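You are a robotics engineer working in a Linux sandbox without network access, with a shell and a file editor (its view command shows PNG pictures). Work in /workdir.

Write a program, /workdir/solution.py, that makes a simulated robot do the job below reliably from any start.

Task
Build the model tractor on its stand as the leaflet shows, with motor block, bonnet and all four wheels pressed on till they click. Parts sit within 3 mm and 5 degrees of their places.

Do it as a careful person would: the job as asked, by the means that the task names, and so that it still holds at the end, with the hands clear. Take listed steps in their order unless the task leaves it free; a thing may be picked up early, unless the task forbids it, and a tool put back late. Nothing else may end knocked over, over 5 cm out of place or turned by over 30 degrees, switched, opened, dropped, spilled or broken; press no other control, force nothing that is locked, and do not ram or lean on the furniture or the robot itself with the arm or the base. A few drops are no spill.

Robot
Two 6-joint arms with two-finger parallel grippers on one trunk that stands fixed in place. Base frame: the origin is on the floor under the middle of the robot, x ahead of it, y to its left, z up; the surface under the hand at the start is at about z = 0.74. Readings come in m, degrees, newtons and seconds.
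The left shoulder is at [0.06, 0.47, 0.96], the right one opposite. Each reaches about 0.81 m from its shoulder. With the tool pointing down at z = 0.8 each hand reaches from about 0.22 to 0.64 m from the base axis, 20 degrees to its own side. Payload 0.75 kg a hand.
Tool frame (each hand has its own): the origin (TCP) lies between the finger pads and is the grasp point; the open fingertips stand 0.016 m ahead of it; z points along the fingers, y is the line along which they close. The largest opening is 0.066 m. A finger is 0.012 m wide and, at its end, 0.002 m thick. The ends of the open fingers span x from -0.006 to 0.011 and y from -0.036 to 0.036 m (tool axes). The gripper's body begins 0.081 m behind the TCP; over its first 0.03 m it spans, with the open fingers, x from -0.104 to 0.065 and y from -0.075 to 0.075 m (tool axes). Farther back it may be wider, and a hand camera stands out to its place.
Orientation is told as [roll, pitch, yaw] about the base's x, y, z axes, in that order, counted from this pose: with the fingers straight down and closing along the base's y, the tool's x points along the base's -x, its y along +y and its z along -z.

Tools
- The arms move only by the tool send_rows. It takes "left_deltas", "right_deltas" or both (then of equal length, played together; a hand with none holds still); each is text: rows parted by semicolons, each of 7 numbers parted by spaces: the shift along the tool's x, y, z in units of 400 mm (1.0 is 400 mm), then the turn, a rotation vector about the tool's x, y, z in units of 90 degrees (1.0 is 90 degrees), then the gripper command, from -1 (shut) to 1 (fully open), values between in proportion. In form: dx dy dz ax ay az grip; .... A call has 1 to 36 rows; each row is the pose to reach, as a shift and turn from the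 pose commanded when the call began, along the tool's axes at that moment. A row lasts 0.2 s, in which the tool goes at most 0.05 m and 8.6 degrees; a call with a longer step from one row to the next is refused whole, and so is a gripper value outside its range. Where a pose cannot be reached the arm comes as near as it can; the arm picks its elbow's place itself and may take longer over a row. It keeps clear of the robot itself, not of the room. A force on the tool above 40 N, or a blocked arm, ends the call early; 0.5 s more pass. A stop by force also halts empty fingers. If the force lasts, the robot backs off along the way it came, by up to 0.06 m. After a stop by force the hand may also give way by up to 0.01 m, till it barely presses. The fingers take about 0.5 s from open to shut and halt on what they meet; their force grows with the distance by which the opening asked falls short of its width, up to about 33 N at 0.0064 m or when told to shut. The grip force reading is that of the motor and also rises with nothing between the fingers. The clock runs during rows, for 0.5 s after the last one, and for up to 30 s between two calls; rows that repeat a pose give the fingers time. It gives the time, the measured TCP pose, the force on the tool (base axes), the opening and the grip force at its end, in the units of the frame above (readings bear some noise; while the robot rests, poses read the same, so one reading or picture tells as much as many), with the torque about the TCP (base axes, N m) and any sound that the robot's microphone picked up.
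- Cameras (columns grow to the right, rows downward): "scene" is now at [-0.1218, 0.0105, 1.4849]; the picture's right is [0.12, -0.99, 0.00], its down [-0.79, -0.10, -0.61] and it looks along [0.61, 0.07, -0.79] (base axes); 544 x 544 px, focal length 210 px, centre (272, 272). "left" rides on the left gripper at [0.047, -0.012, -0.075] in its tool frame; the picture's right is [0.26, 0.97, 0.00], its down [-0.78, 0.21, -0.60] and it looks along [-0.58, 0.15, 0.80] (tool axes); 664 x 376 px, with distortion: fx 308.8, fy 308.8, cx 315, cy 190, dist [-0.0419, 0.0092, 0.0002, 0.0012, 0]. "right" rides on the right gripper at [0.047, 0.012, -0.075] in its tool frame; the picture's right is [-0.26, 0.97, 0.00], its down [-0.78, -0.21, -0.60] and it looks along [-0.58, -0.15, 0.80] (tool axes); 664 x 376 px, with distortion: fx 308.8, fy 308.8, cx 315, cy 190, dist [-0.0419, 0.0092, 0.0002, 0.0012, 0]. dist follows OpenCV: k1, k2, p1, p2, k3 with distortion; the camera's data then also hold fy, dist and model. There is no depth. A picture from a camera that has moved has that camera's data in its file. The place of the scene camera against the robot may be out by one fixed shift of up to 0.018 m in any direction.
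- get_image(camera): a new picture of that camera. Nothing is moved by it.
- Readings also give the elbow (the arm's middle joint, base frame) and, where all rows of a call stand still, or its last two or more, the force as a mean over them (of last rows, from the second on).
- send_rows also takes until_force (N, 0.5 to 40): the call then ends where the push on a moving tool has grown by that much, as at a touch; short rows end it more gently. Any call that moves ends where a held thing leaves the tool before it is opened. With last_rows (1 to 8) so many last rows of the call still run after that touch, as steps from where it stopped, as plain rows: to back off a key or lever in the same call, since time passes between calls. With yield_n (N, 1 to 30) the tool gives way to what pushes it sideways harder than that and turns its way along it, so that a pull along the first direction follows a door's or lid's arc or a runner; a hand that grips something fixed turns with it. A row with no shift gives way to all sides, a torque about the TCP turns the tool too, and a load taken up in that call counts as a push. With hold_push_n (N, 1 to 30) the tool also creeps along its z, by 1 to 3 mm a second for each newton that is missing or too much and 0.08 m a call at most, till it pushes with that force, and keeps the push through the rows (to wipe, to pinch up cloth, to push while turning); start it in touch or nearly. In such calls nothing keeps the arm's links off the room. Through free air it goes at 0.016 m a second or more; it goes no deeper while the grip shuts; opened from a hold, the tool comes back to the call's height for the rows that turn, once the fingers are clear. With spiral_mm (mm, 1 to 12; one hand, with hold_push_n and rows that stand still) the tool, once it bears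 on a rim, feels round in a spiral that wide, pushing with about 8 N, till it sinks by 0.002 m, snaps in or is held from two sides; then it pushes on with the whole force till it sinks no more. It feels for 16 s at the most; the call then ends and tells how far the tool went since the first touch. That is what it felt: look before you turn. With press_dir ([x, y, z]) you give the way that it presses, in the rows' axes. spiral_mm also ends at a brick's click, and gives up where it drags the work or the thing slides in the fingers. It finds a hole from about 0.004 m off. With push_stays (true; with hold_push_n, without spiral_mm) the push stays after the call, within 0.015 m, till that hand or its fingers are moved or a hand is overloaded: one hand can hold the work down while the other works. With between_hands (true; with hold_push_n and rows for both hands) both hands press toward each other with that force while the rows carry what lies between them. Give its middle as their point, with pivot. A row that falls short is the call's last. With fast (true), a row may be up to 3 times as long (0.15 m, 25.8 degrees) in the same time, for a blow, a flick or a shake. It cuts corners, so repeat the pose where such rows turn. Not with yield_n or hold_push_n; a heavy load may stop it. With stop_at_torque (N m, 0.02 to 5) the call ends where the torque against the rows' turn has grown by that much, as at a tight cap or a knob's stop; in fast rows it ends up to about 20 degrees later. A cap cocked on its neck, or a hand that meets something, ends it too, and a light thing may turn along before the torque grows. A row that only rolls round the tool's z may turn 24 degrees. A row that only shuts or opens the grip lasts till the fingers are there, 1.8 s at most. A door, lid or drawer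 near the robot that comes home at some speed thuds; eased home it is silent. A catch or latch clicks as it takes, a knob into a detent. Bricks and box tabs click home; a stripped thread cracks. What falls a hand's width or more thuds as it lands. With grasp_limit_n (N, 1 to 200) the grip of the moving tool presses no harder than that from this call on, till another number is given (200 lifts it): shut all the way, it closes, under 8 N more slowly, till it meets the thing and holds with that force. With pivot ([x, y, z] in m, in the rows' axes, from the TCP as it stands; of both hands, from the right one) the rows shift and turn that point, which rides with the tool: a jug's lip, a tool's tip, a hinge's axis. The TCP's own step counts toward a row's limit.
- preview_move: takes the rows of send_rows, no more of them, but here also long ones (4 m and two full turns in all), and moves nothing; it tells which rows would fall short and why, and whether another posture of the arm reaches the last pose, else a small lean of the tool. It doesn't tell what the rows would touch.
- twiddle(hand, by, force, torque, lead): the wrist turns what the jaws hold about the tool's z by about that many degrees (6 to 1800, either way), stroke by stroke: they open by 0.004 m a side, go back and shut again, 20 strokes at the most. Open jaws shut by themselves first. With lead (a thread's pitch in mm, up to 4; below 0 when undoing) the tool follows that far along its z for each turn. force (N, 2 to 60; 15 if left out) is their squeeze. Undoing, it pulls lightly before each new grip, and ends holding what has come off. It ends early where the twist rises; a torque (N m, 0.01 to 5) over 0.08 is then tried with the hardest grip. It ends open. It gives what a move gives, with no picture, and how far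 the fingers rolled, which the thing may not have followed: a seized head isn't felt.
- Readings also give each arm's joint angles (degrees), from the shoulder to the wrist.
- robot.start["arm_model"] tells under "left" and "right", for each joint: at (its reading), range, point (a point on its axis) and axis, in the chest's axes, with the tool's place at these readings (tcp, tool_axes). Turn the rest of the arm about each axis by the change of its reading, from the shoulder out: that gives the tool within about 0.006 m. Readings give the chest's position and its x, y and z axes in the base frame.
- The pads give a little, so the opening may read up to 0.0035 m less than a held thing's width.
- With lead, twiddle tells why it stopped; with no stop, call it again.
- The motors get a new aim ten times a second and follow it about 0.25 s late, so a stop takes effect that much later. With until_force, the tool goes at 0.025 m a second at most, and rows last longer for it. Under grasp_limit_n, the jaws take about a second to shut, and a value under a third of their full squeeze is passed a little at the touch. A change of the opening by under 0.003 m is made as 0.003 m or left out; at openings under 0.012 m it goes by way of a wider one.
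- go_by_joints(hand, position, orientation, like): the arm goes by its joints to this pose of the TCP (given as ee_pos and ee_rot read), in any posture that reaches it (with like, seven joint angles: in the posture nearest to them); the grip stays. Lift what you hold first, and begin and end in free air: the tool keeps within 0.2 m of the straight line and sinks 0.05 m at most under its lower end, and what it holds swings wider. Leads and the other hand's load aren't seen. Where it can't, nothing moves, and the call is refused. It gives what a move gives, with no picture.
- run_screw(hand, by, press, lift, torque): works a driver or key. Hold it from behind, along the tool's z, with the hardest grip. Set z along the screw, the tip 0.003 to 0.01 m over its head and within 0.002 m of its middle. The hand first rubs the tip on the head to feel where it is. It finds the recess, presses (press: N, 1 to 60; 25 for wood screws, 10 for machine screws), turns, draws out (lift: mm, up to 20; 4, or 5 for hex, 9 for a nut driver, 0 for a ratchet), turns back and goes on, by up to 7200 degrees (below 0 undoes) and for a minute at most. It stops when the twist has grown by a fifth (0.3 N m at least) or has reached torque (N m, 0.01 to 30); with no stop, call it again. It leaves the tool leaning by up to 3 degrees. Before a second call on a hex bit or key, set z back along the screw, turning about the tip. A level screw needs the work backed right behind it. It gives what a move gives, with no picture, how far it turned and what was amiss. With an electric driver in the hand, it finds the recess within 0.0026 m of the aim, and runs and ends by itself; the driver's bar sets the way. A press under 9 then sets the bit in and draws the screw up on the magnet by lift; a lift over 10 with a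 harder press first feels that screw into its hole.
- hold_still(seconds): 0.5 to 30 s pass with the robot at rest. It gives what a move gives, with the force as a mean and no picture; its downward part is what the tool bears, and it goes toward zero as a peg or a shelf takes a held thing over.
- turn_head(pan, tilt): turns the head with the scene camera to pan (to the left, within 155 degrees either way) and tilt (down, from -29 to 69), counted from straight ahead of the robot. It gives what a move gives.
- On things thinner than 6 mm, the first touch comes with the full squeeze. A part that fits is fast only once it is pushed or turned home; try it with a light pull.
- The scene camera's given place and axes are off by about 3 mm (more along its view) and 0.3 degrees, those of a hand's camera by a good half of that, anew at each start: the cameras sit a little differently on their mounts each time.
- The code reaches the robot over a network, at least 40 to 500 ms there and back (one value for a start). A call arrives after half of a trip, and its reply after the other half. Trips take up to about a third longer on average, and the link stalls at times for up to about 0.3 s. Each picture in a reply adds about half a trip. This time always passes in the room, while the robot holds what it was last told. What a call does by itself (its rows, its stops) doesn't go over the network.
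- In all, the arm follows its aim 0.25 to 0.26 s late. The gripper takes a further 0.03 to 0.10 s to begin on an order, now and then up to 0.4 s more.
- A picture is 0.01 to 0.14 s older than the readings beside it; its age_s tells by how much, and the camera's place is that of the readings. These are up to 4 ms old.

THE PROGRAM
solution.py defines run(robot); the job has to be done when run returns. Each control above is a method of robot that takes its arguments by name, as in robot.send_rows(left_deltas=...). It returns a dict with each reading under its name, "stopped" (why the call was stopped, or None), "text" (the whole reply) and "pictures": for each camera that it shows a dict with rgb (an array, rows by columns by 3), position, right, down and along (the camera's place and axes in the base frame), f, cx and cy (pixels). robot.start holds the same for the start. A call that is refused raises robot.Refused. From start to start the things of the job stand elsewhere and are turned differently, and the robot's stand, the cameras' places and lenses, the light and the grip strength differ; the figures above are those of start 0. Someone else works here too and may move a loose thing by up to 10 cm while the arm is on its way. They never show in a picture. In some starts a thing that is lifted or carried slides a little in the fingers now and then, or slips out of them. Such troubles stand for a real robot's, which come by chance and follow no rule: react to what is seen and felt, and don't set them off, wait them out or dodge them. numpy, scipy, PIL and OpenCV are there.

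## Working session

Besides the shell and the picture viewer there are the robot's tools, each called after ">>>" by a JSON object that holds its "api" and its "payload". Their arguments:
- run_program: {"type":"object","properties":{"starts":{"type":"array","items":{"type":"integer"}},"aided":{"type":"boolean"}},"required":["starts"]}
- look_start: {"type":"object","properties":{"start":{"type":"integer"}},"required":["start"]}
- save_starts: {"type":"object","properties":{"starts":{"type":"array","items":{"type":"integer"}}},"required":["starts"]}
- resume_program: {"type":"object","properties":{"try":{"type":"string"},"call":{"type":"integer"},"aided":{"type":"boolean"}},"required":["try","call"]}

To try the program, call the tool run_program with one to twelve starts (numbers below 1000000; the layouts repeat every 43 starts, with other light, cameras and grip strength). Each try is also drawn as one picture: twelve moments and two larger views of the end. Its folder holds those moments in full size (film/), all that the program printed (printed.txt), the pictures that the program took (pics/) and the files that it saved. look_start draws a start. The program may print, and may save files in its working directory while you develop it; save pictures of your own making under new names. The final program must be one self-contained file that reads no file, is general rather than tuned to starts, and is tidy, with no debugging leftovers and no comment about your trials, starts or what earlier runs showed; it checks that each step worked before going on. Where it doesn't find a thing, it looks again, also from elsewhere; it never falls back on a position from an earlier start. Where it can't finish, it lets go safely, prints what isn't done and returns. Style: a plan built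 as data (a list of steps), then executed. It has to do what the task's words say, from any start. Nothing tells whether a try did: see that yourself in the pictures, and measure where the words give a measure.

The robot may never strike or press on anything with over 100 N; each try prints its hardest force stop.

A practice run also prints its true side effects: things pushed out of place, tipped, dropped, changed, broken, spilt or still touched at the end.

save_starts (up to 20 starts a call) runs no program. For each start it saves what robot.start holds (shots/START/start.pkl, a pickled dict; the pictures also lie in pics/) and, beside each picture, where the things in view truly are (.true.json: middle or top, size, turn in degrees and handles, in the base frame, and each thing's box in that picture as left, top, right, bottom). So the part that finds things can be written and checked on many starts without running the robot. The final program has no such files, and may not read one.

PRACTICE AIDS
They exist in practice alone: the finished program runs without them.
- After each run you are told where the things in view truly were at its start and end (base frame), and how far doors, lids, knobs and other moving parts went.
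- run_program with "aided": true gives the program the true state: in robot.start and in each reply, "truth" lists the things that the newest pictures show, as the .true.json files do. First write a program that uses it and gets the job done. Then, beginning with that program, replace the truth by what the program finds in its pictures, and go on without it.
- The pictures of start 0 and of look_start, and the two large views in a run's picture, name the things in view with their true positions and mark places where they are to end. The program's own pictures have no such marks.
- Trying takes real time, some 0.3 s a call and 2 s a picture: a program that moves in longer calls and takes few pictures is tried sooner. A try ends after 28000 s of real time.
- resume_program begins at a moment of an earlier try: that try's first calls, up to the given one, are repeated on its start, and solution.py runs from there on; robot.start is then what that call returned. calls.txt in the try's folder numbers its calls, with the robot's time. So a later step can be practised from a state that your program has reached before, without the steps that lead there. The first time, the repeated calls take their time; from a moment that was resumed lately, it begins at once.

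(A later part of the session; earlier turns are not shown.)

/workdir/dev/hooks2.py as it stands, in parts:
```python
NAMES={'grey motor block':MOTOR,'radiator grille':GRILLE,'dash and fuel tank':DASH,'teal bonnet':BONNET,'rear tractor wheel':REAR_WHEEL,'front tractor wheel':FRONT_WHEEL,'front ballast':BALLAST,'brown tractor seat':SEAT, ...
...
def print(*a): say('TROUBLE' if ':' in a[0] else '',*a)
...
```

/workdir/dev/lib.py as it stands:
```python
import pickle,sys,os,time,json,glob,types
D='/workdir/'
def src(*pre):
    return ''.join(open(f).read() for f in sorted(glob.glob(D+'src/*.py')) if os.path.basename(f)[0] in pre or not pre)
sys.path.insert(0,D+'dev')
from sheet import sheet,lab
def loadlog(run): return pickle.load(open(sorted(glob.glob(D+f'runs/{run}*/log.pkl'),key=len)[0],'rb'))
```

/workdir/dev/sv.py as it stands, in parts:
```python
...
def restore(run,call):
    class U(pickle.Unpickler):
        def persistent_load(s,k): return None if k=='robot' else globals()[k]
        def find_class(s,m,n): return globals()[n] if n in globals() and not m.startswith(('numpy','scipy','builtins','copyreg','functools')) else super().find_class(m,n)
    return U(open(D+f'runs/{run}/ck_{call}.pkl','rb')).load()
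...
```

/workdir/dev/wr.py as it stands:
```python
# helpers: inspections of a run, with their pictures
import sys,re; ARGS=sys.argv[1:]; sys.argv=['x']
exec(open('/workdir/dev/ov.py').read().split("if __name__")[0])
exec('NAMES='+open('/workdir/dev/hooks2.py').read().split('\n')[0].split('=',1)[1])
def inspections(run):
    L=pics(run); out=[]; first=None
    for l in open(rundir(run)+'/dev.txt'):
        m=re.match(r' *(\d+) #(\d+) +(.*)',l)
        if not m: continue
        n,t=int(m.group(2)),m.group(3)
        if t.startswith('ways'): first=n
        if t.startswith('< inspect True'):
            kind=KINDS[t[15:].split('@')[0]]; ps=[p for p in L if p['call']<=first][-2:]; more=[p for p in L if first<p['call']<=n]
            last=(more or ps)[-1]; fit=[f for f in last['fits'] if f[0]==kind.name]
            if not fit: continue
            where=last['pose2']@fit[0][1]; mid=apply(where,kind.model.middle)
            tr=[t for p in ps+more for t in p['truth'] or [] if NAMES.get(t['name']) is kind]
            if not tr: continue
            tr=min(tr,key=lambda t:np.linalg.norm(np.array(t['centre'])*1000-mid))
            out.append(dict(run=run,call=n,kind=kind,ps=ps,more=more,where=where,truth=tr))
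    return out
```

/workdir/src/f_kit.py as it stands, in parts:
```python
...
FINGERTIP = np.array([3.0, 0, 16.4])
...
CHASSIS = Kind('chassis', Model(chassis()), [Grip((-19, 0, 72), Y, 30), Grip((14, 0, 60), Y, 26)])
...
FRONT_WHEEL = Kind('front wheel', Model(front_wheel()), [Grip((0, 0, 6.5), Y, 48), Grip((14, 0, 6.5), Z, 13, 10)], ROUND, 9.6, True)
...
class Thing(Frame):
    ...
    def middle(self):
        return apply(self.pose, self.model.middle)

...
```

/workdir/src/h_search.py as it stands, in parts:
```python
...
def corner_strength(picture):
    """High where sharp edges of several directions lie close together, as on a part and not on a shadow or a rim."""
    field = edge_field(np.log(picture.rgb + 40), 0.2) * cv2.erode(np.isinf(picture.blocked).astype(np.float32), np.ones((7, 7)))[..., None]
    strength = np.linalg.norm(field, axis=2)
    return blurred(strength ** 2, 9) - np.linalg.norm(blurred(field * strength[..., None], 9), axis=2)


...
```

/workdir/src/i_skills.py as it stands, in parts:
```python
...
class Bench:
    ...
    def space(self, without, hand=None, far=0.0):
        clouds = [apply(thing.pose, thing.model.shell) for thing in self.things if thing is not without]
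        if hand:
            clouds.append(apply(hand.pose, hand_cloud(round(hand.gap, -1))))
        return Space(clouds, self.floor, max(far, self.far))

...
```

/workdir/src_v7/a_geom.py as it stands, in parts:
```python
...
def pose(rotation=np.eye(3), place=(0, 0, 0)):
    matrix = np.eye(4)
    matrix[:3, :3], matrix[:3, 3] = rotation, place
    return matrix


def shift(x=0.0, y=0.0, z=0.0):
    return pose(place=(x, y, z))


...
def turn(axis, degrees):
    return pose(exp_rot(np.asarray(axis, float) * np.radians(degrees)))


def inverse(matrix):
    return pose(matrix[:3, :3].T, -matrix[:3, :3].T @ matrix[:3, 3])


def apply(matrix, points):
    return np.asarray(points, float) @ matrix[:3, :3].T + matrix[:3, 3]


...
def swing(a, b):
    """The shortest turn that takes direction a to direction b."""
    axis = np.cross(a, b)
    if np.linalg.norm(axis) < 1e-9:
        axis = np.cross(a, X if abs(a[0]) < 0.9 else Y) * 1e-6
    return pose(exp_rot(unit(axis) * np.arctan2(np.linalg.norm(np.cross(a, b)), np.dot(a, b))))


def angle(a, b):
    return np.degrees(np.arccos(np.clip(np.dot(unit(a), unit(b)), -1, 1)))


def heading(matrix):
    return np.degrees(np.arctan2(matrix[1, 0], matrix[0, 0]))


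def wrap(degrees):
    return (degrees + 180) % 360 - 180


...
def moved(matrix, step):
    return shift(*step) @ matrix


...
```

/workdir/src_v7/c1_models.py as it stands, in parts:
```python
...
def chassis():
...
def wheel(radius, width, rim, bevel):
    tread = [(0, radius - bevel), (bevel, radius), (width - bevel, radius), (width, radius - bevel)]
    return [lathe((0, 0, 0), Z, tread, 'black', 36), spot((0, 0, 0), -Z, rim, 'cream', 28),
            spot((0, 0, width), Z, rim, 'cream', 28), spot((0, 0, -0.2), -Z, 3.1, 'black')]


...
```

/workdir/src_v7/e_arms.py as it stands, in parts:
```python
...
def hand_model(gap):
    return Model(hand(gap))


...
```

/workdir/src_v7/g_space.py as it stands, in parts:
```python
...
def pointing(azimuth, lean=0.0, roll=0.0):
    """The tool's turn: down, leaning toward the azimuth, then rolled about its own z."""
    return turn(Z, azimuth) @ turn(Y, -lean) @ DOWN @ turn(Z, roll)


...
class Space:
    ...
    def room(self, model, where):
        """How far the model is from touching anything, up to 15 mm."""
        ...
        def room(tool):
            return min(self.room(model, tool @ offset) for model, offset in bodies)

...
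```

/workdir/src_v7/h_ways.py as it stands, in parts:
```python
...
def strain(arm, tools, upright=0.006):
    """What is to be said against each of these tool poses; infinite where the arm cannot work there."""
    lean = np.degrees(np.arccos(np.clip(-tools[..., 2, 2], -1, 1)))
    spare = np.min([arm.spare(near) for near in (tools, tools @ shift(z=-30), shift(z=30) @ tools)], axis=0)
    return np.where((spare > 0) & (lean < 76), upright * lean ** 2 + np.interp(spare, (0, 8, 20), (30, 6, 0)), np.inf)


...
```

```bash
cd /workdir; for s in 49 56 61 67 44 53 54 60 64 73; do echo "== $s"; awk '/===== 11/{p=1} /===== 12/{p=0} p' runs/017_start$s/dev.txt | grep -E 'together|heard|TROUB|stopped' | sed -E 's/^ *[0-9]+ //; s/  +/ /g; s/\[ /[/g; s/ \]/]/g; s/([0-9])\.([] ])/\1\2/g; s/together //' | cut -c1-100 | head -24; done
```

```text
== 49
#565 [441.1 50.4 782] F[-6 12 2] [406.9 -56.4 781.9] F[-5 -10 3] clicks 4
#566 [441.5 50.1 782.3] F[-2 12 2] [406.8 -56.2 781.9] F[-4 -12 2] clicks 4
#567 [441.7 49.2 782.7] F[-3 15 3] [406.7 -56 782] F[-4 -15 1] clicks 4
#568 >> heard: snap
#568 [441.9 48.5 783.4] F[0 17 1] [407.7 -55.1 783.2] F[-4 -16 2] clicks 5
#569 [442.5 48.1 783.9] F[5 16 2] [407.8 -55.1 783.1] F[-6 -18 0] clicks 5
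#570 >> stopped in row 4 (left hand): the arm was blocked (hand on something outside); the commanded
#570 [444.7 49.7 783.9] F[-0 0 1] [408.7 -56.1 783.1] F[0 -1 0] clicks 5
#571 [449.1 56.3 782.2] F[1 -1 -3] [408 -57.5 782] F[1 1 -2] clicks 5
#579 TROUBLE press the front wheels home: not both wheels have clicked
#594 [437.3 51.6 781.8] F[-3 10 2] [407.3 -55.8 779.2] F[-8 -12 4] clicks 5
#595 [437.7 51.5 781.8] F[-0 11 1] [407.7 -55.7 779.1] F[-6 -14 2] clicks 5
#596 [438.5 50.6 782.4] F[2 13 1] [407.8 -55.8 779] F[-8 -16 2] clicks 5
#597 [438.7 49.7 783.8] F[1 16 3] [408.3 -55.7 779.3] F[-6 -19 2] clicks 5
#598 [438.9 49.3 783.9] F[4 18 2] [408.3 -55.6 779.5] F[-11 -24 4] clicks 5
#599 >> stopped in row 4 (left hand): the arm was blocked (hand on something outside); the commanded
#599 [440.2 48.9 784.4] F[1 -0 0] [409.2 -56.6 779.7] F[0 -0 0] clicks 5
#600 [447.4 58.3 783.1] F[0 1 -2] [409.2 -57.2 778.9] F[-3 -2 -2] clicks 5
#608 TROUBLE press the front wheels home: not both wheels have clicked
#623 [431.6 51.3 782.4] F[1 8 1] [404.2 -55.1 782.4] F[-4 -9 2] clicks 5
#624 [431.7 51.3 782.5] F[0 12 0] [404.3 -54.8 782.3] F[-6 -13 5] clicks 5
#625 [431.6 51.3 782.7] F[2 12 0] [404 -54.8 782.2] F[-6 -15 2] clicks 5
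#626 >> heard: snap
#626 [431.7 51.3 782.8] F[5 16 0] [404.2 -54.7 782.2] F[-6 -18 3] clicks 6
== 56
#480 [429.3 52.5 784] F[-6 12 3] [410.2 -56.7 783.1] F[-3 -9 1] clicks 5
#481 [429.4 52.3 784.1] F[-5 13 4] [409.6 -56.5 783.2] F[-8 -14 4] clicks 5
#482 [430.3 51.6 784.7] F[-2 15 2] [410.4 -56.4 783.1] F[-8 -19 4] clicks 5
#483 [430 51.2 784.9] F[-3 18 3] [411.6 -56.4 784] F[-3 -18 4] clicks 5
#484 [430.8 50.4 786.3] F[-2 20 4] [411.8 -56.4 784] F[-5 -21 2] clicks 5
#485 [431.6 50 787.6] F[1 21 2] [412.6 -56.5 784.5] F[-4 -24 2] clicks 5
#486 >> stopped in row 3 (left hand): the arm was blocked (hand on something outside); the commanded
#486 [432.9 50.1 787.4] F[1 -1 -0] [412.7 -57.4 783.4] F[-3 -2 1] clicks 5
#487 [440.6 57.9 784.8] F[6 -4 -4] [414.3 -57.6 783.5] F[-1 -1 -1] clicks 5
#495 TROUBLE press the front wheels home: not both wheels have clicked
#510 [428.1 51.2 782.9] F[0 5 1] [407.6 -56.3 780.8] F[-8 -11 4] clicks 5
#511 [428.4 51 783.4] F[-2 11 2] [410.6 -56.3 782.2] F[-3 -13 3] clicks 5
#512 [428.8 51.1 783.6] F[-2 16 3] [409.7 -56.2 781.5] F[-6 -17 4] clicks 5
#513 [429.2 51.1 784] F[1 16 1] [410.7 -56 782.1] F[-5 -19 4] clicks 5
#514 [429.4 50.9 784.2] F[4 18 -0] [410.9 -56.1 782.2] F[-5 -23 3] clicks 5
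#515 >> stopped in row 6 (left hand): the arm was blocked (hand on something outside); the commanded
#515 [430.6 50.8 784.6] F[1 -0 -1] [411 -56.8 781.3] F[-2 -2 0] clicks 5
#516 [436.8 56.1 782.9] F[6 -3 -4] [413.4 -58.7 781] F[-1 1 -2] clicks 5
#524 TROUBLE press the front wheels home: not both wheels have clicked
#539 [424.9 51.8 784.2] F[-4 12 4] [407.9 -56.2 781.4] F[-8 -10 4] clicks 5
#540 [426.6 51.4 784.6] F[-3 13 3] [409.2 -56.3 782.2] F[-4 -11 1] clicks 5
#541 [426.2 51.5 784.7] F[-3 15 2] [410.5 -56.3 782.8] F[-4 -17 3] clicks 5
#542 [426.7 51.2 785.8] F[-2 18 2] [410.1 -56.3 782.9] F[-2 -16 2] clicks 5
#543 >> heard: snap
== 61
#510 [421.2 70.6 781.5] F[-4 11 3] [421.9 -39.8 785.1] F[-5 -11 3] clicks 4
#511 [421.1 70.3 781.8] F[-5 14 4] [422 -39.5 785.1] F[-3 -14 3] clicks 4
#512 [421.3 69.8 782.2] F[-6 17 4] [422.1 -39.2 785.3] F[-2 -16 3] clicks 4
#513 [422.5 69 782.8] F[0 16 2] [422 -39.1 785.4] F[-0 -18 2] clicks 4
#514 >> heard: snap
#514 [422.1 68.3 783.3] F[-5 20 2] [422 -38.1 785.7] F[-2 -21 5] clicks 5
#515 [422.1 68.3 783.6] F[-2 24 2] [421.9 -38 785.8] F[-2 -25 3] clicks 5
#516 [423.2 68.2 783.8] F[1 25 3] [421.7 -38 785.9] F[-4 -28 1] clicks 5
#517 >> stopped in row 3 (right hand): the arm was blocked; the commanded pose is now the measured o
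#517 [424 68.9 784.2] F[-2 2 1] [422.3 -38.6 785.6] F[1 0 -0] clicks 5
#518 [428.9 73.1 783.2] F[2 -1 -1] [429.6 -43.5 785.1] F[3 2 -2] clicks 5
#526 TROUBLE press the front wheels home: not both wheels have clicked
#541 [418.8 69 782.3] F[-4 9 2] [420.9 -42.5 783.5] F[-2 -9 2] clicks 5
#542 [419.1 68.9 782.5] F[-4 13 4] [420.4 -42.3 783.6] F[-3 -13 2] clicks 5
#543 [419.5 68.7 782.4] F[-1 14 1] [421.1 -42.2 783.6] F[-4 -17 3] clicks 5
#544 [420.2 68.6 783.3] F[0 16 1] [420.5 -42.1 783.7] F[-3 -19 1] clicks 5
#545 >> heard: snap
#545 [420.7 68.5 783.6] F[-4 22 2] [420.7 -42 783.8] F[-1 -20 3] clicks 6
#546 [426.5 76.3 781.6] F[0 1 2] [428.7 -48.4 782.7] F[2 2 1] clicks 6
== 67
#465 [388 103.3 775.3] F[-7 11 4] [425.2 -1.7 783.9] F[-2 -9 2] clicks 4
#466 [388.1 103 775] F[-7 13 4] [424.6 -1.9 783.6] F[-6 -16 4] clicks 4
#467 [388.7 102.1 775.4] F[-8 16 3] [425.3 -1.7 783.6] F[4 -12 2] clicks 4
#468 >> heard: snap
#468 [389 101.8 775.6] F[-10 18 4] [425.5 -1.9 783.4] F[9 -13 1] clicks 5
#469 >> stopped in row 6 (right hand): the arm was blocked (hand on something outside); the commande
#469 [391.6 103.3 775.9] F[-0 1 0] [425 -2.1 783.1] F[-2 0 -1] clicks 5
#470 [391.2 104.4 774.6] F[0 1 -2] [437.6 -11.8 781.8] F[8 6 -4] clicks 5
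#478 TROUBLE press the front wheels home: not both wheels have clicked
#493 [387.3 101.9 779.5] F[-5 10 2] [425.7 -1.6 782.7] F[1 -7 2] clicks 5
#494 [387.5 101.8 779.4] F[-8 12 3] [425.3 -1.7 782.5] F[-4 -14 3] clicks 5
#495 [387.8 101.8 779.6] F[-5 16 3] [425.4 -1.7 782.5] F[6 -11 1] clicks 5
#496 [389.9 102.4 780] F[-8 19 6] [425.1 -1.7 782.7] F[2 -18 1] clicks 5
#497 >> heard: snap | stopped in row 6 (right hand): the arm was blocked (hand on something outside)
#497 [391.1 102.9 779.7] F[-0 2 -0] [424.4 -1.2 782.7] F[-2 -1 0] clicks 6
#498 [389.4 103.7 778.1] F[-1 1 -2] [439.3 -11.7 782.4] F[5 3 -4] clicks 6
== 44
#442 [310.7 50.3 780.7] F[-3 11 2] [312.6 -60 782.1] F[-3 -12 6] clicks 4
#443 [311.5 50.2 780.5] F[-6 17 4] [312.8 -59.9 782] F[-4 -15 4] clicks 4
#444 [312.6 49.7 780.8] F[-4 17 3] [312.7 -59.8 781.8] F[-4 -18 2] clicks 4
#445 >> heard: snap, snap
#445 [313.3 48.8 781.5] F[-2 18 3] [313 -58.9 782.1] F[-2 -20 3] clicks 6
#446 [317.3 52.8 778.8] F[-0 1 2] [316.8 -61.8 781.1] F[0 -1 2] clicks 6
== 53
== 54
#459 [302.4 47.2 780.9] F[-3 11 4] [309.2 -58.5 786.4] F[-3 -11 4] clicks 5
#460 [303.3 47 781.8] F[-3 13 5] [309 -58.5 786.4] F[-3 -14 3] clicks 5
#461 [302.9 46.8 781.7] F[-5 20 4] [309.1 -58.3 786.4] F[-2 -20 4] clicks 5
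#462 >> heard: snap
#462 [304.9 47.4 782.1] F[-2 21 3] [308.6 -57.5 786.6] F[-3 -24 6] clicks 6
#463 [306.1 49.1 780.6] F[-1 -1 2] [309 -57.4 786.6] F[-3 -3 9] clicks 6
== 60
#552 [284.6 2.8 775.9] F[-5 12 4] [310.7 -103.3 787] F[-5 -13 4] clicks 4
#553 [284.9 2.8 775.5] F[-7 18 4] [311.1 -103.2 787.2] F[-2 -15 3] clicks 4
#554 [284.6 2 776.3] F[-4 17 3] [311.2 -103 787.2] F[-2 -17 2] clicks 4
#555 >> heard: snap
#555 [284.9 1.6 776.6] F[-5 19 3] [311.1 -102.7 787.8] F[2 -18 0] clicks 5
#556 >> heard: snap
#556 [287.1 1.9 776.7] F[-6 22 -0] [310.8 -102 788] F[4 -20 1] clicks 6
#557 [287.5 3.2 776.2] F[2 0 2] [315.7 -107 785.1] F[-0 -0 0] clicks 6
== 64
#601 [282.5 -43.6 782.1] F[-5 15 4] [291.4 -148.5 784.6] F[-4 -10 2] clicks 4
#602 [282.6 -43.8 782.1] F[-3 15 2] [291.4 -148.3 784.6] F[-4 -14 3] clicks 4
#603 [282.9 -43.8 782] F[-4 20 4] [291.4 -148.2 784.7] F[-2 -16 3] clicks 4
#604 >> heard: snap, snap
#604 [282.6 -44.7 782.5] F[-4 21 3] [291.1 -147.3 784.9] F[-1 -17 2] clicks 6
#605 [288.4 -40.7 781.5] F[-3 2 2] [298.7 -152.9 782.9] F[3 2 -0] clicks 6
== 73
#739 [277.7 8.3 779.3] F[-6 15 5] [299.7 -102.2 783.5] F[-0 -10 3] clicks 4
#740 [277.7 8.3 779.3] F[-5 14 2] [300.2 -102 783.3] F[-2 -15 3] clicks 4
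#741 [278.5 7.7 780] F[-3 15 2] [300.7 -101.3 783.6] F[2 -13 2] clicks 4
#742 >> heard: snap
#742 [278.4 7.2 780] F[-4 16 2] [300.8 -100.8 783.8] F[-2 -18 1] clicks 5
#743 >> heard: snap
#743 [278.7 7.1 780.1] F[-7 24 3] [301.1 -100.3 784.1] F[2 -23 2] clicks 6
#744 [281.2 9.5 777.9] F[-1 1 3] [304.8 -104.5 782.3] F[1 1 2] clicks 6
```

```bash
cd /workdir; export OMP_NUM_THREADS=1; python3 dev/ov.py 017_start58 '[477,483,502,506,509,515]' 2 900 raw
```

```text
(no output)
```

View /workdir/v/m.png

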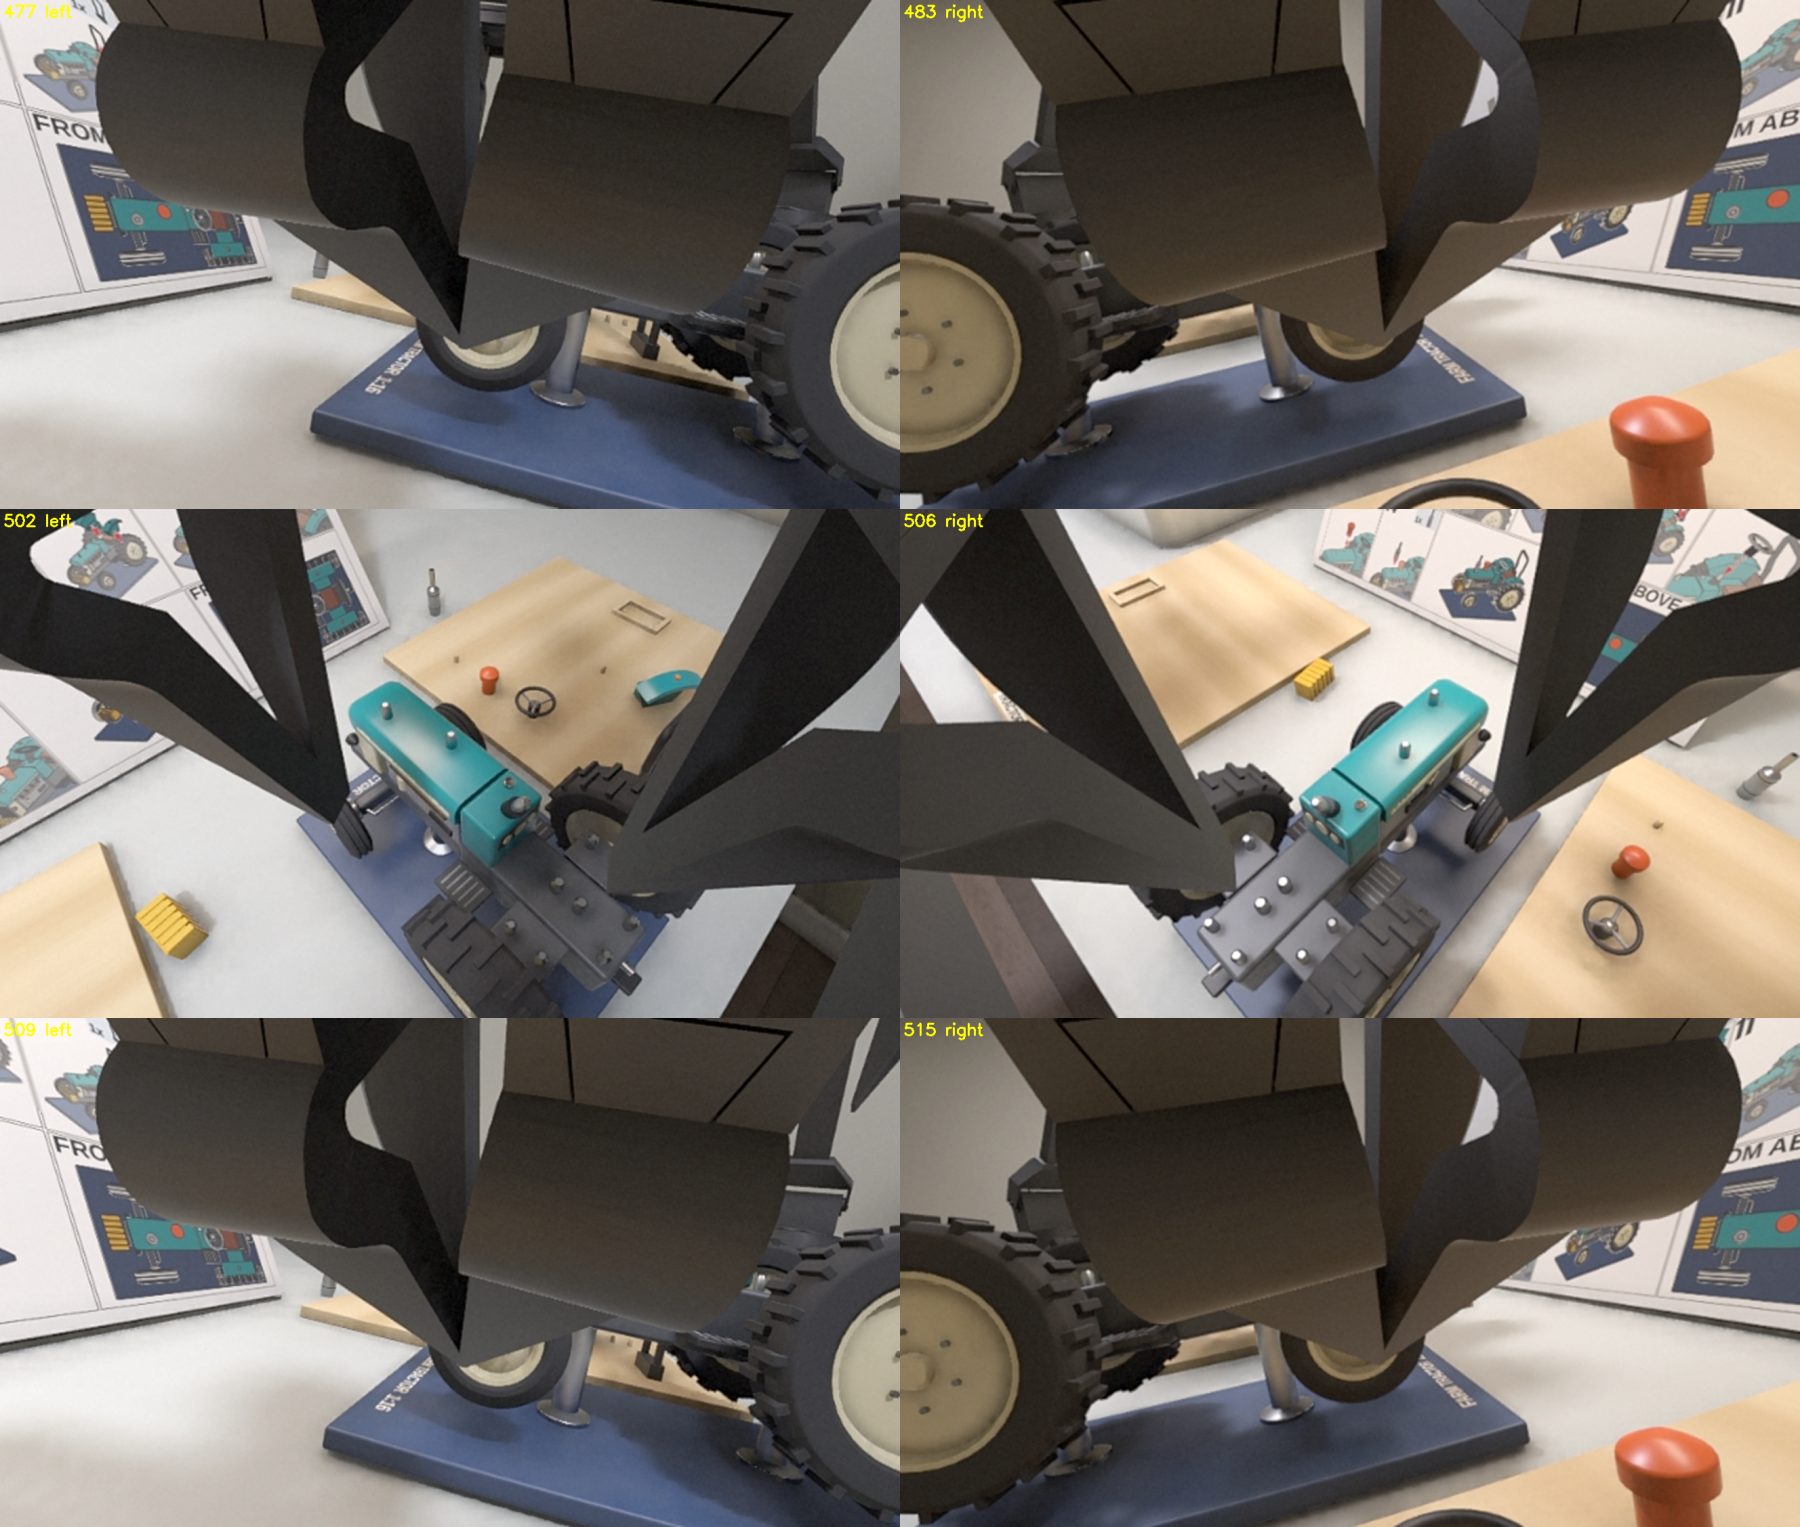

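```bash
cd /workdir; export OMP_NUM_THREADS=1; cat > dev/tw.py <<'EOF'
# tw.py RUN a b name: truth of things in the chassis frame
exec(open('/workdir/dev/wr.py').read())
last=None
for p in loadlog(ARGS[0])['pics']:
    if not int(ARGS[1])<=p['call']<=int(ARGS[2]): continue
    T=p['truth'] or []; ch=[t for t in T if NAMES.get(t['name']) is CHASSIS]
    if not ch: continue
    c=ch[0]; R=turn(Z,c['yaw']-90)[:3,:3]
    s=' | '.join(f"{t['name'][-12:]} {((np.array(t['centre'])-c['centre'])*1000@R+[0,0,c['centre'][2]*1000-740]).round(1)} t{t.get('tilt')} y{wrap(t['yaw']-c['yaw']):.0f}" for t in T if re.search(ARGS[3],t['name']))
    s=f"ch {np.array(c['centre'])*1000} {c['yaw']} {c.get('tilt')} "+s
    if s!=last: print(p['call'],s)
    last=s
EOF
python3 dev/tw.py 017_start58 395 620 'front tr'; python3 dev/tw.py 017_start49 540 640 'front tr'; grep -n "" runs/017_start58/calls.txt | sed -n '488,494p' | cut -c1-300
```

```text
400 ch [352. -12. 784.] 90.0 0 ractor wheel [-46. 394.  33.] t90 y-92
419 ch [352. -12. 784.] 90.0 0 ractor wheel [-46. 394.  33.] t90 y-92 | ractor wheel [58. 44. 48.] t90 y-92
421 ch [352. -12. 784.] 90.0 0 ractor wheel [-46. 394.  33.] t90 y-92
423 ch [352. -12. 784.] 90.0 0 ractor wheel [-46. 394.  33.] t90 y-92 | ractor wheel [58. 44. 48.] t90 y-92
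429 ch [352. -12. 784.] 90.0 0 ractor wheel [-46. 395.  63.] t90 y87 | ractor wheel [58. 44. 48.] t90 y-92
431 ch [352. -12. 784.] 90.0 0 ractor wheel [179.  45.  51.] t90 y-9
442 ch [352. -12. 784.] 90.0 0 ractor wheel [172.  58.  24.] t90 y-10 | ractor wheel [58. 44. 48.] t90 y-92
444 ch [352. -12. 784.] 90.0 0 ractor wheel [172.  58.  24.] t90 y-10
453 ch [352. -12. 784.] 90.0 0 ractor wheel [170.  57.  52.] t90 y-9
455 ch [352. -12. 784.] 90.0 0 ractor wheel [ 59. -76.  48.] t90 y-90
461 ch [352. -12. 784.] 90.0 0 ractor wheel [ 58. -77.  44.] t90 y-90
470 ch [352. -12. 784.] 90.0 0 ractor wheel [ 58. -45.  48.] t92 y-92
474 ch [352. -12. 784.] 90.0 0 ractor wheel [ 58. -45.  48.] t91 y-90
477 ch [352. -12. 784.] 90.0 0 ractor wheel [ 58. -45.  48.] t91 y-90 | ractor wheel [58. 44. 48.] t91 y-94
483 ch [352. -12. 784.] 90.0 0 ractor wheel [ 58. -45.  48.] t91 y-91 | ractor wheel [58. 44. 48.] t90 y-91
502 ch [352. -12. 784.] 90.0 0 ractor wheel [ 58. -44.  48.] t90 y-90
515 ch [352. -12. 784.] 90.0 0 ractor wheel [ 58. -44.  48.] t90 y-90 | ractor wheel [58. 43. 48.] t90 y-91
535 ch [352. -12. 784.] 90.0 0 ractor wheel [ 58. -44.  48.] t90 y-90
548 ch [352. -12. 784.] 90.0 0 ractor wheel [ 58. -44.  48.] t90 y-90 | ractor wheel [58. 43. 48.] t90 y-91
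567 ch [352. -12. 784.] 90.0 0 ractor wheel [ 58. -44.  48.] t90 y-90
580 ch [352. -12. 784.] 90.0 0 ractor wheel [ 58. -44.  48.] t90 y-90 | ractor wheel [58. 43. 48.] t90 y-91
599 ch [352. -12. 784.] 90.0 0 ractor wheel [ 58. -44.  48.] t90 y-90
548 ch [358.  18. 784.] 76.0 0 ractor wheel [ 57.7 -45.4  48. ] t89 y84 | ractor wheel [58.  44.3 48. ] t91 y97
551 ch [358.  18. 784.] 76.0 0 ractor wheel [ 57.7 -45.4  48. ] t91 y93 | ractor wheel [58.  44.3 48. ] t91 y97
561 ch [358.  18. 784.] 76.0 0 ractor wheel [ 57.7 -45.4  48. ] t91 y93 | ractor wheel [58.2 43.4 48. ] t90 y90
579 ch [358.  18. 784.] 76.0 0 ractor wheel [ 58.4 -44.2  48. ] t90 y90 | ractor wheel [58.2 43.4 48. ] t90 y91
590 ch [358.  18. 784.] 76.0 0 ractor wheel [ 58.4 -44.2  48. ] t90 y90 | ractor wheel [58.2 43.4 48. ] t90 y90
608 ch [358.  18. 784.] 76.0 0 ractor wheel [ 58.4 -44.2  48. ] t90 y90 | ractor wheel [58.5 42.4 48. ] t91 y-102
619 ch [358.  18. 784.] 76.0 0 ractor wheel [ 58.4 -44.2  48. ] t90 y90 | ractor wheel [58.5 42.4 48. ] t90 y-91
633 ch [358.  18. 784.] 76.0 0 ractor wheel [ 58.4 -44.2  48. ] t90 y90 | ractor wheel [58.5 42.4 48. ] t90 y-90
488:488 1269.7 s send_rows
489:489 1271.5 s send_rows
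490:490 1273.3 s send_rows
491:491 1275.1 s send_rows
492:492 1276.9 s send_rows
493:493 1279.0 s send_rows
494:494 1280.8 s send_rows
```

```bash
cd /workdir; sed -n 95,380p src/e_arms.py
```

```text
        change = np.eye(self.SIZE)
        change[slot] = rows
        self.covariance = change @ self.covariance @ change.T
        self.covariance[slot, slot] += noise

    def relation(self, viewer, frame):
        """The pose of frame in viewer, its covariance and how it depends on all errors."""
        viewer_pose, viewer_rows = viewer.linearised() if viewer else (np.eye(4), np.zeros((6, self.SIZE)))
        frame_pose, frame_rows = frame.linearised()
        relative = inverse(viewer_pose) @ frame_pose
        rows = frame_rows - adjoint(inverse(relative)) @ viewer_rows
        return relative, rows @ self.covariance @ rows.T + spread(0.05, 0.03), rows

    def absorb(self, viewer, frame, fit):
        """Takes in a fit that was made against the relation of these two."""
        expected, prior, rows = self.relation(viewer, frame)
        gain = self.covariance @ rows.T @ np.linalg.inv(prior)
        posterior = np.linalg.inv(np.linalg.inv(prior) + fit.information)
        self.covariance = self.covariance - gain @ (prior - posterior) @ gain.T
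        self.covariance = (self.covariance + self.covariance.T) / 2
        corrections = gain @ untwist(inverse(expected) @ fit.in_camera)
        for member in self.members:
            member.correct(corrections[member.slot])

    def constrain(self, viewer, frame, jacobian, misses, spreads):
        """Takes in that some measures of the frame's pose in viewer should grow by misses."""
        expected, prior, _ = self.relation(viewer, frame)
        weighted = np.transpose(jacobian) / np.square(spreads)
        step = np.linalg.solve(np.linalg.inv(prior) + weighted @ jacobian, weighted @ misses)
        self.absorb(viewer, frame, Fit(expected @ twist(step), weighted @ jacobian, 1.0, 0))


class Frame:
    """An estimated pose that rides on a parent (an arm or another frame) or stands on the table."""

    def __init__(self, belief, parent, local, covariance):
        self.parent, self.local = parent, local
        belief.enrol(self, covariance)

    @property
    def pose(self):
        return self.parent.pose @ self.local if self.parent else self.local

    def linearised(self):
        rows = np.zeros((6, Belief.SIZE))
        if self.parent:
            rows = adjoint(inverse(self.local)) @ self.parent.linearised()[1]
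        rows[:, self.slot] += np.eye(6)
        return self.pose, rows

    def correct(self, step):
        self.local = self.local @ twist(step)

    def own(self, covariance, axes):
        """A covariance that is given in other axes, in the frame's own."""
        carry = adjoint(inverse(self.pose) @ axes)
        return carry @ covariance @ carry.T

    def loosen(self, covariance, axes):
        self.belief.covariance[self.slot, self.slot] += self.own(covariance, axes)

    def restart(self, parent, local, covariance, axes):
        self.parent, self.local = parent, local
        self.belief.rewrite(self.slot, 0, self.own(covariance, axes))

    def hand_to(self, parent):
        """The frame stays where it is and rides on another parent from now on."""
        where, rows = self.linearised()
        self.parent, self.local = parent, inverse(parent.pose) @ where if parent else where
        if parent:
            rows = rows - adjoint(inverse(self.local)) @ parent.linearised()[1]
        self.belief.rewrite(self.slot, rows, 0)


# ---------------------------------------------------------------- the robot

WIDEST = 66.0


def read_tool(readings, name):
    rotation = Rotation.from_euler('xyz', readings[name + '_ee_rot'], degrees=True).as_matrix()
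    return pose(rotation @ np.diag([-1.0, 1, -1]), np.array(readings[name + '_ee_pos']) * 1000)


@lru_cache(maxsize=None)
def finger_model(gap):
    return Model(fingers(gap))


@lru_cache(maxsize=None)
def hand_model(gap):
    return Model(hand(gap))


@lru_cache(maxsize=None)
def hand_cloud(gap):
    """Points round a hand, with a margin."""
    return np.vstack([hand_model(gap).shell[first::8] + 7 * way for first, way in enumerate((X, -X, Y, -Y, Z, -Z))])


class Arm(Linkage):
    """One arm as it truly stands: its base is a little off, and its joint angles are the read ones plus a fixed
    offset and a wobble that changes with posture. Readings and commands count in the nominal linkage."""
    OFFSET = np.radians([1.0, 1.0, 1.0, 3.5, 3.5, 3.5])
    WOBBLE = np.radians([0.04, 0.08, 0.1, 0.18, 0.18, 0.18])
    BASE = np.r_[4.0, 2.5, 1.5, np.radians([0.3, 0.5, 0.1])]
    STIFFNESS = np.array([70.0, 260, 240, 50, 70, 9.5]) * 1000
    # By how much each joint trails its command: alone, and for each mm of the lever by which the hand weighs on it.
    DROOP = np.radians([[0, 0.23, -0.07, 0, 0, 0], [0, 0.0028, 0.00135, 0.007, 0.002, 0]])
    FRICTION = np.radians([[0.07, 0.09, 0.22, 0.13, 0.18, 0.16], [0, 0.0015, 0.0007, 0, 0, 0]])

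    def __init__(self, name, start, belief):
        geometry = start['arm_model'][name], squared_up(start['chest axes'], np.array(start['chest position']) * 1000)
        super().__init__(*geometry)
        self.nominal, self.name, self.side = Linkage(*geometry), name, np.sign(self.shoulder[1])
        self.aim, self.aim_exact = read_tool(start, name), False
        self.read, self.gap = self.nominal.angles(self.aim), start[name + '_finger_gap'] * 1000
        self.errors, self.sense, self.trim = np.zeros((2, 6)), np.zeros(6), np.zeros(6)
        self.opening, self.cast = WIDEST, np.array([1.03, 1.0, 0.96])
        belief.enrol(self, np.diag(np.r_[self.OFFSET, self.WOBBLE, self.BASE] ** 2))
        self.mount = inverse(self.aim) @ Picture(start['pictures'][name]).read_pose
        self.camera = Frame(belief, self, self.mount, spread(1.7, 0.18))

    @property
    def joints(self):
        return self.read + self.errors.sum(0)

    @property
    def pose(self):
        return self.tool(self.joints)

    def linearised(self):
        tool, jacobian = self.motion(self.joints)
        rows = np.zeros((6, Belief.SIZE))
        rows[:, self.slot] = np.c_[np.tile(np.kron(np.eye(2), tool[:3, :3].T) @ jacobian, 2), adjoint(inverse(tool) @ self.base)]
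        return tool, rows

    def correct(self, step):
        self.errors += step[:12].reshape(2, 6)
        self.base = self.base @ twist(step[12:])

    def update(self, tool):
        """Takes in a new reading of the tool's pose."""
        read = self.nominal.angles(tool)
        kept = np.exp(-abs(read - self.read).sum())
        wobble = slice(self.slot.start + 6, self.slot.start + 12)
        self.belief.rewrite(wobble, np.eye(Belief.SIZE)[wobble] * kept, np.diag(self.WOBBLE ** 2) * (1 - kept ** 2))
        self.errors[1] *= kept
        self.read = read

    def lag(self, joints):
        """How far the joints trail their commands in this posture, given the sense in which each last turned."""
        tool, jacobian = self.motion(joints)
        lever = jacobian[2] + np.cross(jacobian[3:].T, -120 * tool[:3, 2])[:, 2]
        return self.DROOP[0] + self.DROOP[1] * lever + self.sense * (self.FRICTION[0] + self.FRICTION[1] * abs(lever))

    def orders_for(self, path):
        """The joint angles to command for a path. A first order takes up the slack of joints that turn round."""
        orders = []
        for before, joints in zip([self.joints] + path, path):
            turning, lag = np.clip((joints - before) / 0.008, -1, 1), self.lag(before)
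            self.sense = self.sense + abs(turning) * (np.sign(turning) - self.sense)
            slack = self.lag(before) - lag
            if not orders and abs(slack).max() > 0.005:
                orders.append(self.read + lag + self.trim + 0.8 * slack)
            orders.append(joints - self.errors.sum(0) + self.lag(joints) + self.trim)
        return orders

    def anchor(self):
        """Takes the present command as the one that holds the arm, free of contact, where it is."""
        self.trim = self.nominal.angles(self.aim) - self.read - self.lag(self.joints)

    def point_motion(self, point):
        """How a point in the tool shifts, and how the tool turns, with each joint."""
        tool, jacobian = self.motion(self.joints)
        return jacobian[:3] + np.cross(jacobian[3:].T, tool[:3, :3] @ point).T, jacobian[3:]

    def sag(self, force, point):
        """How far the soft joints must be commanded beyond their place to push with this force at a point in the tool."""
        return self.point_motion(point)[0].T @ force / self.STIFFNESS

    def sway(self, step, point, way):
        """Steps of waist and wrist, which stick least, that shift a point in the tool across the way."""
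        shifts, turns = self.point_motion(point)
        across = np.eye(3) - np.outer(way, way)
        system = np.vstack([across @ shifts, 0.3 * way @ shifts, 25 * turns, np.diag([10.0, 500, 500, 4, 4, 4])])
        return np.linalg.lstsq(system, np.r_[across @ step, np.zeros(10)], rcond=None)[0]

    def lose_aim(self, trailing=True):
        self.aim, self.aim_exact = self.nominal.tool(self.read + trailing * self.lag(self.joints)), False

    def rows(self, aims):
        steps = [untwist(inverse(self.aim) @ aim) / ([400] * 3 + [np.pi / 2] * 3) for aim in aims]
        return '; '.join(' '.join(f'{value:.6f}' for value in (*step, self.opening / WIDEST * 2 - 1)) for step in steps)

    def aims_through(self, orders, pace):
        """Commanded poses, one a row, along a path in joint space; pace is the longest step in mm.
        A quick motion waits a row at each corner, so as not to cut it."""
        aims, before = [], self.nominal.angles(self.aim)
        for order in orders:
            samples = [self.nominal.tool(joints) for joints in np.linspace(before, order, 5)]
            mm, degrees = 4 * np.max([apart(a, b) for a, b in zip(samples, samples[1:])], axis=0)
            count = max(1, int(np.ceil(max(mm / pace, degrees / 7.5, abs(order - before).max() / 0.2))))
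            aims += [self.nominal.tool(joints) for joints in np.linspace(before, order, count + 1)[1:]]
            aims += aims[-1:] * int(mm / count > 14)
            before = order
        return aims


class Rig:
    """The robot's controls, with the book-keeping that they need."""

    def __init__(self, robot):
        self.robot, self.belief, self.clicks = robot, Belief(), 0
        self.arms = self.left, self.right = [Arm(name, robot.start, self.belief) for name in ('left', 'right')]

    def other(self, arm):
        return self.right if arm is self.left else self.left

    def note(self, reply):
        """Takes in a reply. True if the motion fell short. A stop of either arm changes what both are commanded."""
        for arm in self.arms:
            arm.update(read_tool(reply, arm.name))
            arm.gap = reply[arm.name + '_finger_gap'] * 1000
            if 'now the measured one' in reply['text']:
                arm.lose_aim(trailing=False)
            elif f'{arm.name} hand out of reach' in reply['text']:
                arm.lose_aim()
        self.clicks += reply['text'].count('snap') + reply['text'].count('click')
        return bool(reply['stopped']) or 'out of reach' in reply['text']

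    def play(self, plan, **manner):
        """Sends one arm or both through commanded poses, one a row. True if the motion fell short."""
        for first in range(0, max(map(len, plan.values())), 36):
            pieces = {arm: aims[first:first + 36] for arm, aims in plan.items()}
            reply = self.robot.send_rows(**{arm.name + '_deltas': arm.rows(piece) for arm, piece in pieces.items()}, **manner)
            for arm, piece in pieces.items():
                arm.aim = piece[-1]
            if self.note(reply):
                return True
        return False

    def command(self, arm, orders, pace):
        aims = arm.aims_through(orders, pace)
        return self.play({arm: aims + aims[-1:]})

    def command_together(self, orders, rows=5):
        """Takes both arms, in step with each other, a short way to their joint angles."""
        ways = {arm: np.linspace(arm.nominal.angles(arm.aim), order, rows + 1)[1:] for arm, order in orders.items()}
        return self.play({arm: [arm.nominal.tool(joints) for joints in (*way, way[-1])] for arm, way in ways.items()})

    def grip(self, arm, opening):
        arm.opening = min(opening, WIDEST)
        self.play({arm: [arm.aim]})

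    def resync(self, arm):
        """At first and after a stop the commanded pose is known only roughly; an absolute move in free air makes it exact."""
        if not arm.aim_exact:
            angles = Rotation.from_matrix(arm.aim[:3, :3] @ np.diag([-1.0, 1, -1])).as_euler('xyz', degrees=True)
            with suppress(self.robot.Refused):
                reply = self.robot.go_by_joints(hand=arm.name, position=list(arm.aim[:3, 3] / 1000), orientation=list(angles))
                arm.aim_exact = not self.note(reply)

    def picture(self, arm):
        picture = Picture(self.robot.get_image(camera=arm.name)['pictures'][arm.name])
        arm.update(picture.read_pose @ inverse(arm.mount))
        return self.develop(arm, picture)

    def develop(self, arm, picture):
        """Gives a picture its pose, the fingers' place in it and the table's white."""
        picture.pose = arm.camera.pose
        picture.block(finger_model(round(arm.gap, 1)), arm.pose)
        picture.block(hand_model(round(self.other(arm).gap)), self.other(arm).pose)
        grid = picture.grid(6).reshape(-1, 2)
        x, y, _ = picture.ground(grid).T
        column, row = grid[picture.shows(grid) & (x > 260) & (x < 660) & (abs(y) < 480)].T
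        if len(row) > 50:
            rgb = cv2.blur(picture.rgb, (3, 3))[row, column]
            red = rgb[:, 0] / arm.cast[0]
            picture.white = (arm.cast * np.percentile(red[red > 0.5 * np.percentile(red, 93)], 60)).astype(np.float32)
            bright, red_over_green, green_over_blue = picture.tones(rgb).T
            table = rgb[(bright > -0.25) & (abs(red_over_green) < 0.08) & (abs(green_over_blue) < 0.1) & (rgb.max(1) < 250)]
            if len(table) > 100:
                arm.cast += (np.median(table / table[:, 1:2], axis=0) - arm.cast) * len(table) / (len(table) + 1000)
        picture.restore_red()
        return picture
```

```bash
cd /workdir; export OMP_NUM_THREADS=1; ls runs/017_start82 | grep ck_ | tr '\n' ' '; grep -m1 "stand \[" runs/017_start82/dev.txt; cat > /tmp/t1.py <<'EOF'
exec(open('/workdir/dev/sv.py').read())
b=restore('017_start82',486); ch=b.chassis.pose; print(ch[:3,3],heading(ch))
for t in b.things: print(t.kind.name,apply(inverse(ch),t.middle).round(),'tilt %.0f'%angle(t.pose[:3,2],Z))
W=[p for p in b.parts if p.kind is FRONT_WHEEL]; arm=b.arms[1]; wheel=[w for w in W if w.place[1,3]>0][0]; space=b.space(None)
hub, out = apply(ch @ wheel.place, Z * (2 * wheel.model.middle[2] + 1)), (ch @ wheel.place)[:3, 2]
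ways = np.array(list(itertools.product(range(-45, 46, 15), (30, 40, 50, 60), range(0, 360, 45))))
turns = [pointing(heading(swing(X, -out)) + aside, lean, roll) for aside, lean, roll in ways]
points = [FINGERTIP + X * np.clip(-15 * out @ turned[:3, 0], -5, 5) for turned in turns]
tools = np.array([shift(*hub) @ turned @ shift(*-point) for turned, point in zip(turns, points)])
c=strain(arm,tools,0); print(hub,out,np.isfinite(c).sum())
for i in np.argsort(c)[:12]: print(ways[i],c[i],[round(space.room(hand_model(0), moved(tools[i], out * mm) @ shift(z=-back)),1) for mm,back in((5,0),(14,0),(22,20))])
EOF
python3 /tmp/t1.py; cat src/g_space.py
```

```text
ck_164.pkl ck_239.pkl ck_278.pkl ck_314.pkl ck_358.pkl ck_391.pkl ck_415.pkl ck_449.pkl ck_486.pkl ck_57.pkl ck_76.pkl   88 #57 stand [420.18  30.15 739.93] 179.05 -> [360.     0.15 739.93] front 208.0
[361.   -6.1 739.9] -176.55068509847123
chassis [-0. -0. 62.] tilt 0
grille [114. 249.  -1.] tilt 8
ballast [-110. -289.   19.] tilt 3
seat [   4. -166.   26.] tilt 1
mudguard [  34. -452.   14.] tilt 59
mudguard [ 68. 222.  26.] tilt 1
roll bar [ 66. 124.  50.] tilt 1
steering wheel [-36. 140.  16.] tilt 1
air cleaner [-72. 270.  19.] tilt 0
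exhaust [ 103. -298.   -9.] tilt 86
[305.8 -59.3 787.9] [ 0.1 -1.   0. ] 141
[  0  60 180] 0.0 [np.float64(-28.0), np.float64(-32.3), np.float64(-23.6)]
[  0  60 135] 0.0 [np.float64(-12.1), np.float64(-8.3), np.float64(-9.7)]
[ 0 60 45] 0.0 [np.float64(-12.1), np.float64(-9.5), np.float64(-6.4)]
[ 0 60  0] 0.0 [np.float64(-12.1), np.float64(-5.6), np.float64(-5.8)]
[  0  30 180] 0.0 [np.float64(-4.2), np.float64(-4.8), np.float64(-6.0)]
[ 0 40 90] 0.0 [np.float64(-10.7), np.float64(-10.6), np.float64(-6.3)]
[ 0 40 45] 0.0 [np.float64(-8.4), np.float64(-7.8), np.float64(-4.3)]
[ 0 40  0] 0.0 [np.float64(-12.0), np.float64(-6.2), np.float64(-6.4)]
[  0  40 180] 0.0 [np.float64(-4.4), np.float64(-5.5), np.float64(-6.4)]
[  0  40 135] 0.0 [np.float64(-10.8), np.float64(-10.9), np.float64(-6.7)]
[ 0 30 90] 0.0 [np.float64(-3.5), np.float64(-8.6), np.float64(-5.6)]
[  0  30 135] 0.0 [np.float64(-5.7), np.float64(-9.2), np.float64(-5.0)]


# ---------------------------------------------------------------- free space

DOWN = pose(np.diag([-1.0, 1, -1]))
CELL = 3.0
CELLS = np.dstack(np.meshgrid(np.arange(160, 760, CELL), np.arange(-540, 540, CELL), indexing='ij'))


def cell_of(points):
    index = np.clip(np.rint((points[..., :2] - CELLS[0, 0]) / CELL), 0, np.array(CELLS.shape[:2]) - 1).astype(int)
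    return index[..., 0], index[..., 1]


def pointing(azimuth, lean=0.0, roll=0.0):
    """The tool's turn: down, leaning toward the azimuth, then rolled about its own z."""
    return turn(Z, azimuth) @ turn(Y, -lean) @ DOWN @ turn(Z, roll)


def bearing(arm, point):
    return np.degrees(np.arctan2(*(point - arm.shoulder)[1::-1]))


class Space:
    """What a hand and its load must keep clear of: a cloud of points, a height for each cell and a far limit."""

    def __init__(self, clouds, floor, far):
        self.points, self.floor, self.far = np.vstack([np.zeros((0, 3))] + clouds), floor, far

    def room(self, model, where):
        """How far the model is from touching anything, up to 15 mm."""
        corners = apply(where, model.corners)
        low, high = corners.min(0) - 15, corners.max(0) + 15
        near = self.points[((self.points > low) & (self.points < high)).all(1)]
        beyond = np.maximum(self.far - corners[:, 0] + 0.58 * (corners[:, 2] - TABLE), corners[:, 2] - 1080)
        return min(model.distance(apply(inverse(where), near)).min(initial=15), beyond.min(),
                   (corners[:, 2] - self.floor[cell_of(corners)]).min())

    def route(self, arm, goal, bodies):
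        """Joint angles that lead to the goal, and by how much that way falls short of being roomy. If need be the
        hand backs out, rises over the things and comes in along its fingers. bodies: (model, pose in the tool)."""
        def room(tool):
            return min(self.room(model, tool @ offset) for model, offset in bodies)

        def raised(tool, height):
            inward = unit((arm.shoulder - tool[:3, 3]) * [1, 1, 0])
            options = (moved(tool, Z * max(0, height - tool[2, 3]) + inward * mm) for mm in (0, 20, 45, 80))
            return next(filter(arm.reaches, options), tool)

        @lru_cache(maxsize=None)
        def shortfall(a, b):
            worst = 0.0
            for joints in np.linspace(a, b, 2 + int(abs(np.subtract(b, a)).max() / 0.045))[1:]:
                tool = arm.tool(joints)
                wanted = min(12, *(end - 1 + 0.1 * apart(tool, at)[0] for end, at in zip(rooms, ends)))
                free = room(tool)
                if free < min(wanted - 2, 3):
                    return np.inf
                worst = max(worst, wanted - free)
            return worst

        ends = start, _ = arm.pose, goal
        rooms, ways = [room(end) for end in ends], []
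        exits = [[end, *filter(arm.reaches, (end @ shift(z=-35), end @ shift(z=-90)))] for end in ends]
        for out, back in itertools.product(*exits):
            low, high = sorted((out[2, 3], back[2, 3]))
            for height in (low, max(high, low + 40), 910, 960, 1010, 1060):
                tools = [start, out, raised(out, height), raised(back, height), back, goal]
                tools = [start] + [b for a, b in zip(tools, tools[1:]) if not np.allclose(a, b)]
                length = sum(apart(a, b)[0] + 30 for a, b in zip(tools, tools[1:]))
                ways.append((length, [tuple(arm.angles(tool)) for tool in tools]))
        best = None, np.inf
        for _, corners in sorted(ways):
            worst = 0.0
            for leg in zip(corners, corners[1:]):
                worst = worst if worst >= best[1] else max(worst, shortfall(*leg))
            if worst < best[1]:
                best = list(np.array(corners[1:] or corners)), worst
            if worst < 1:
                break
        return best
```

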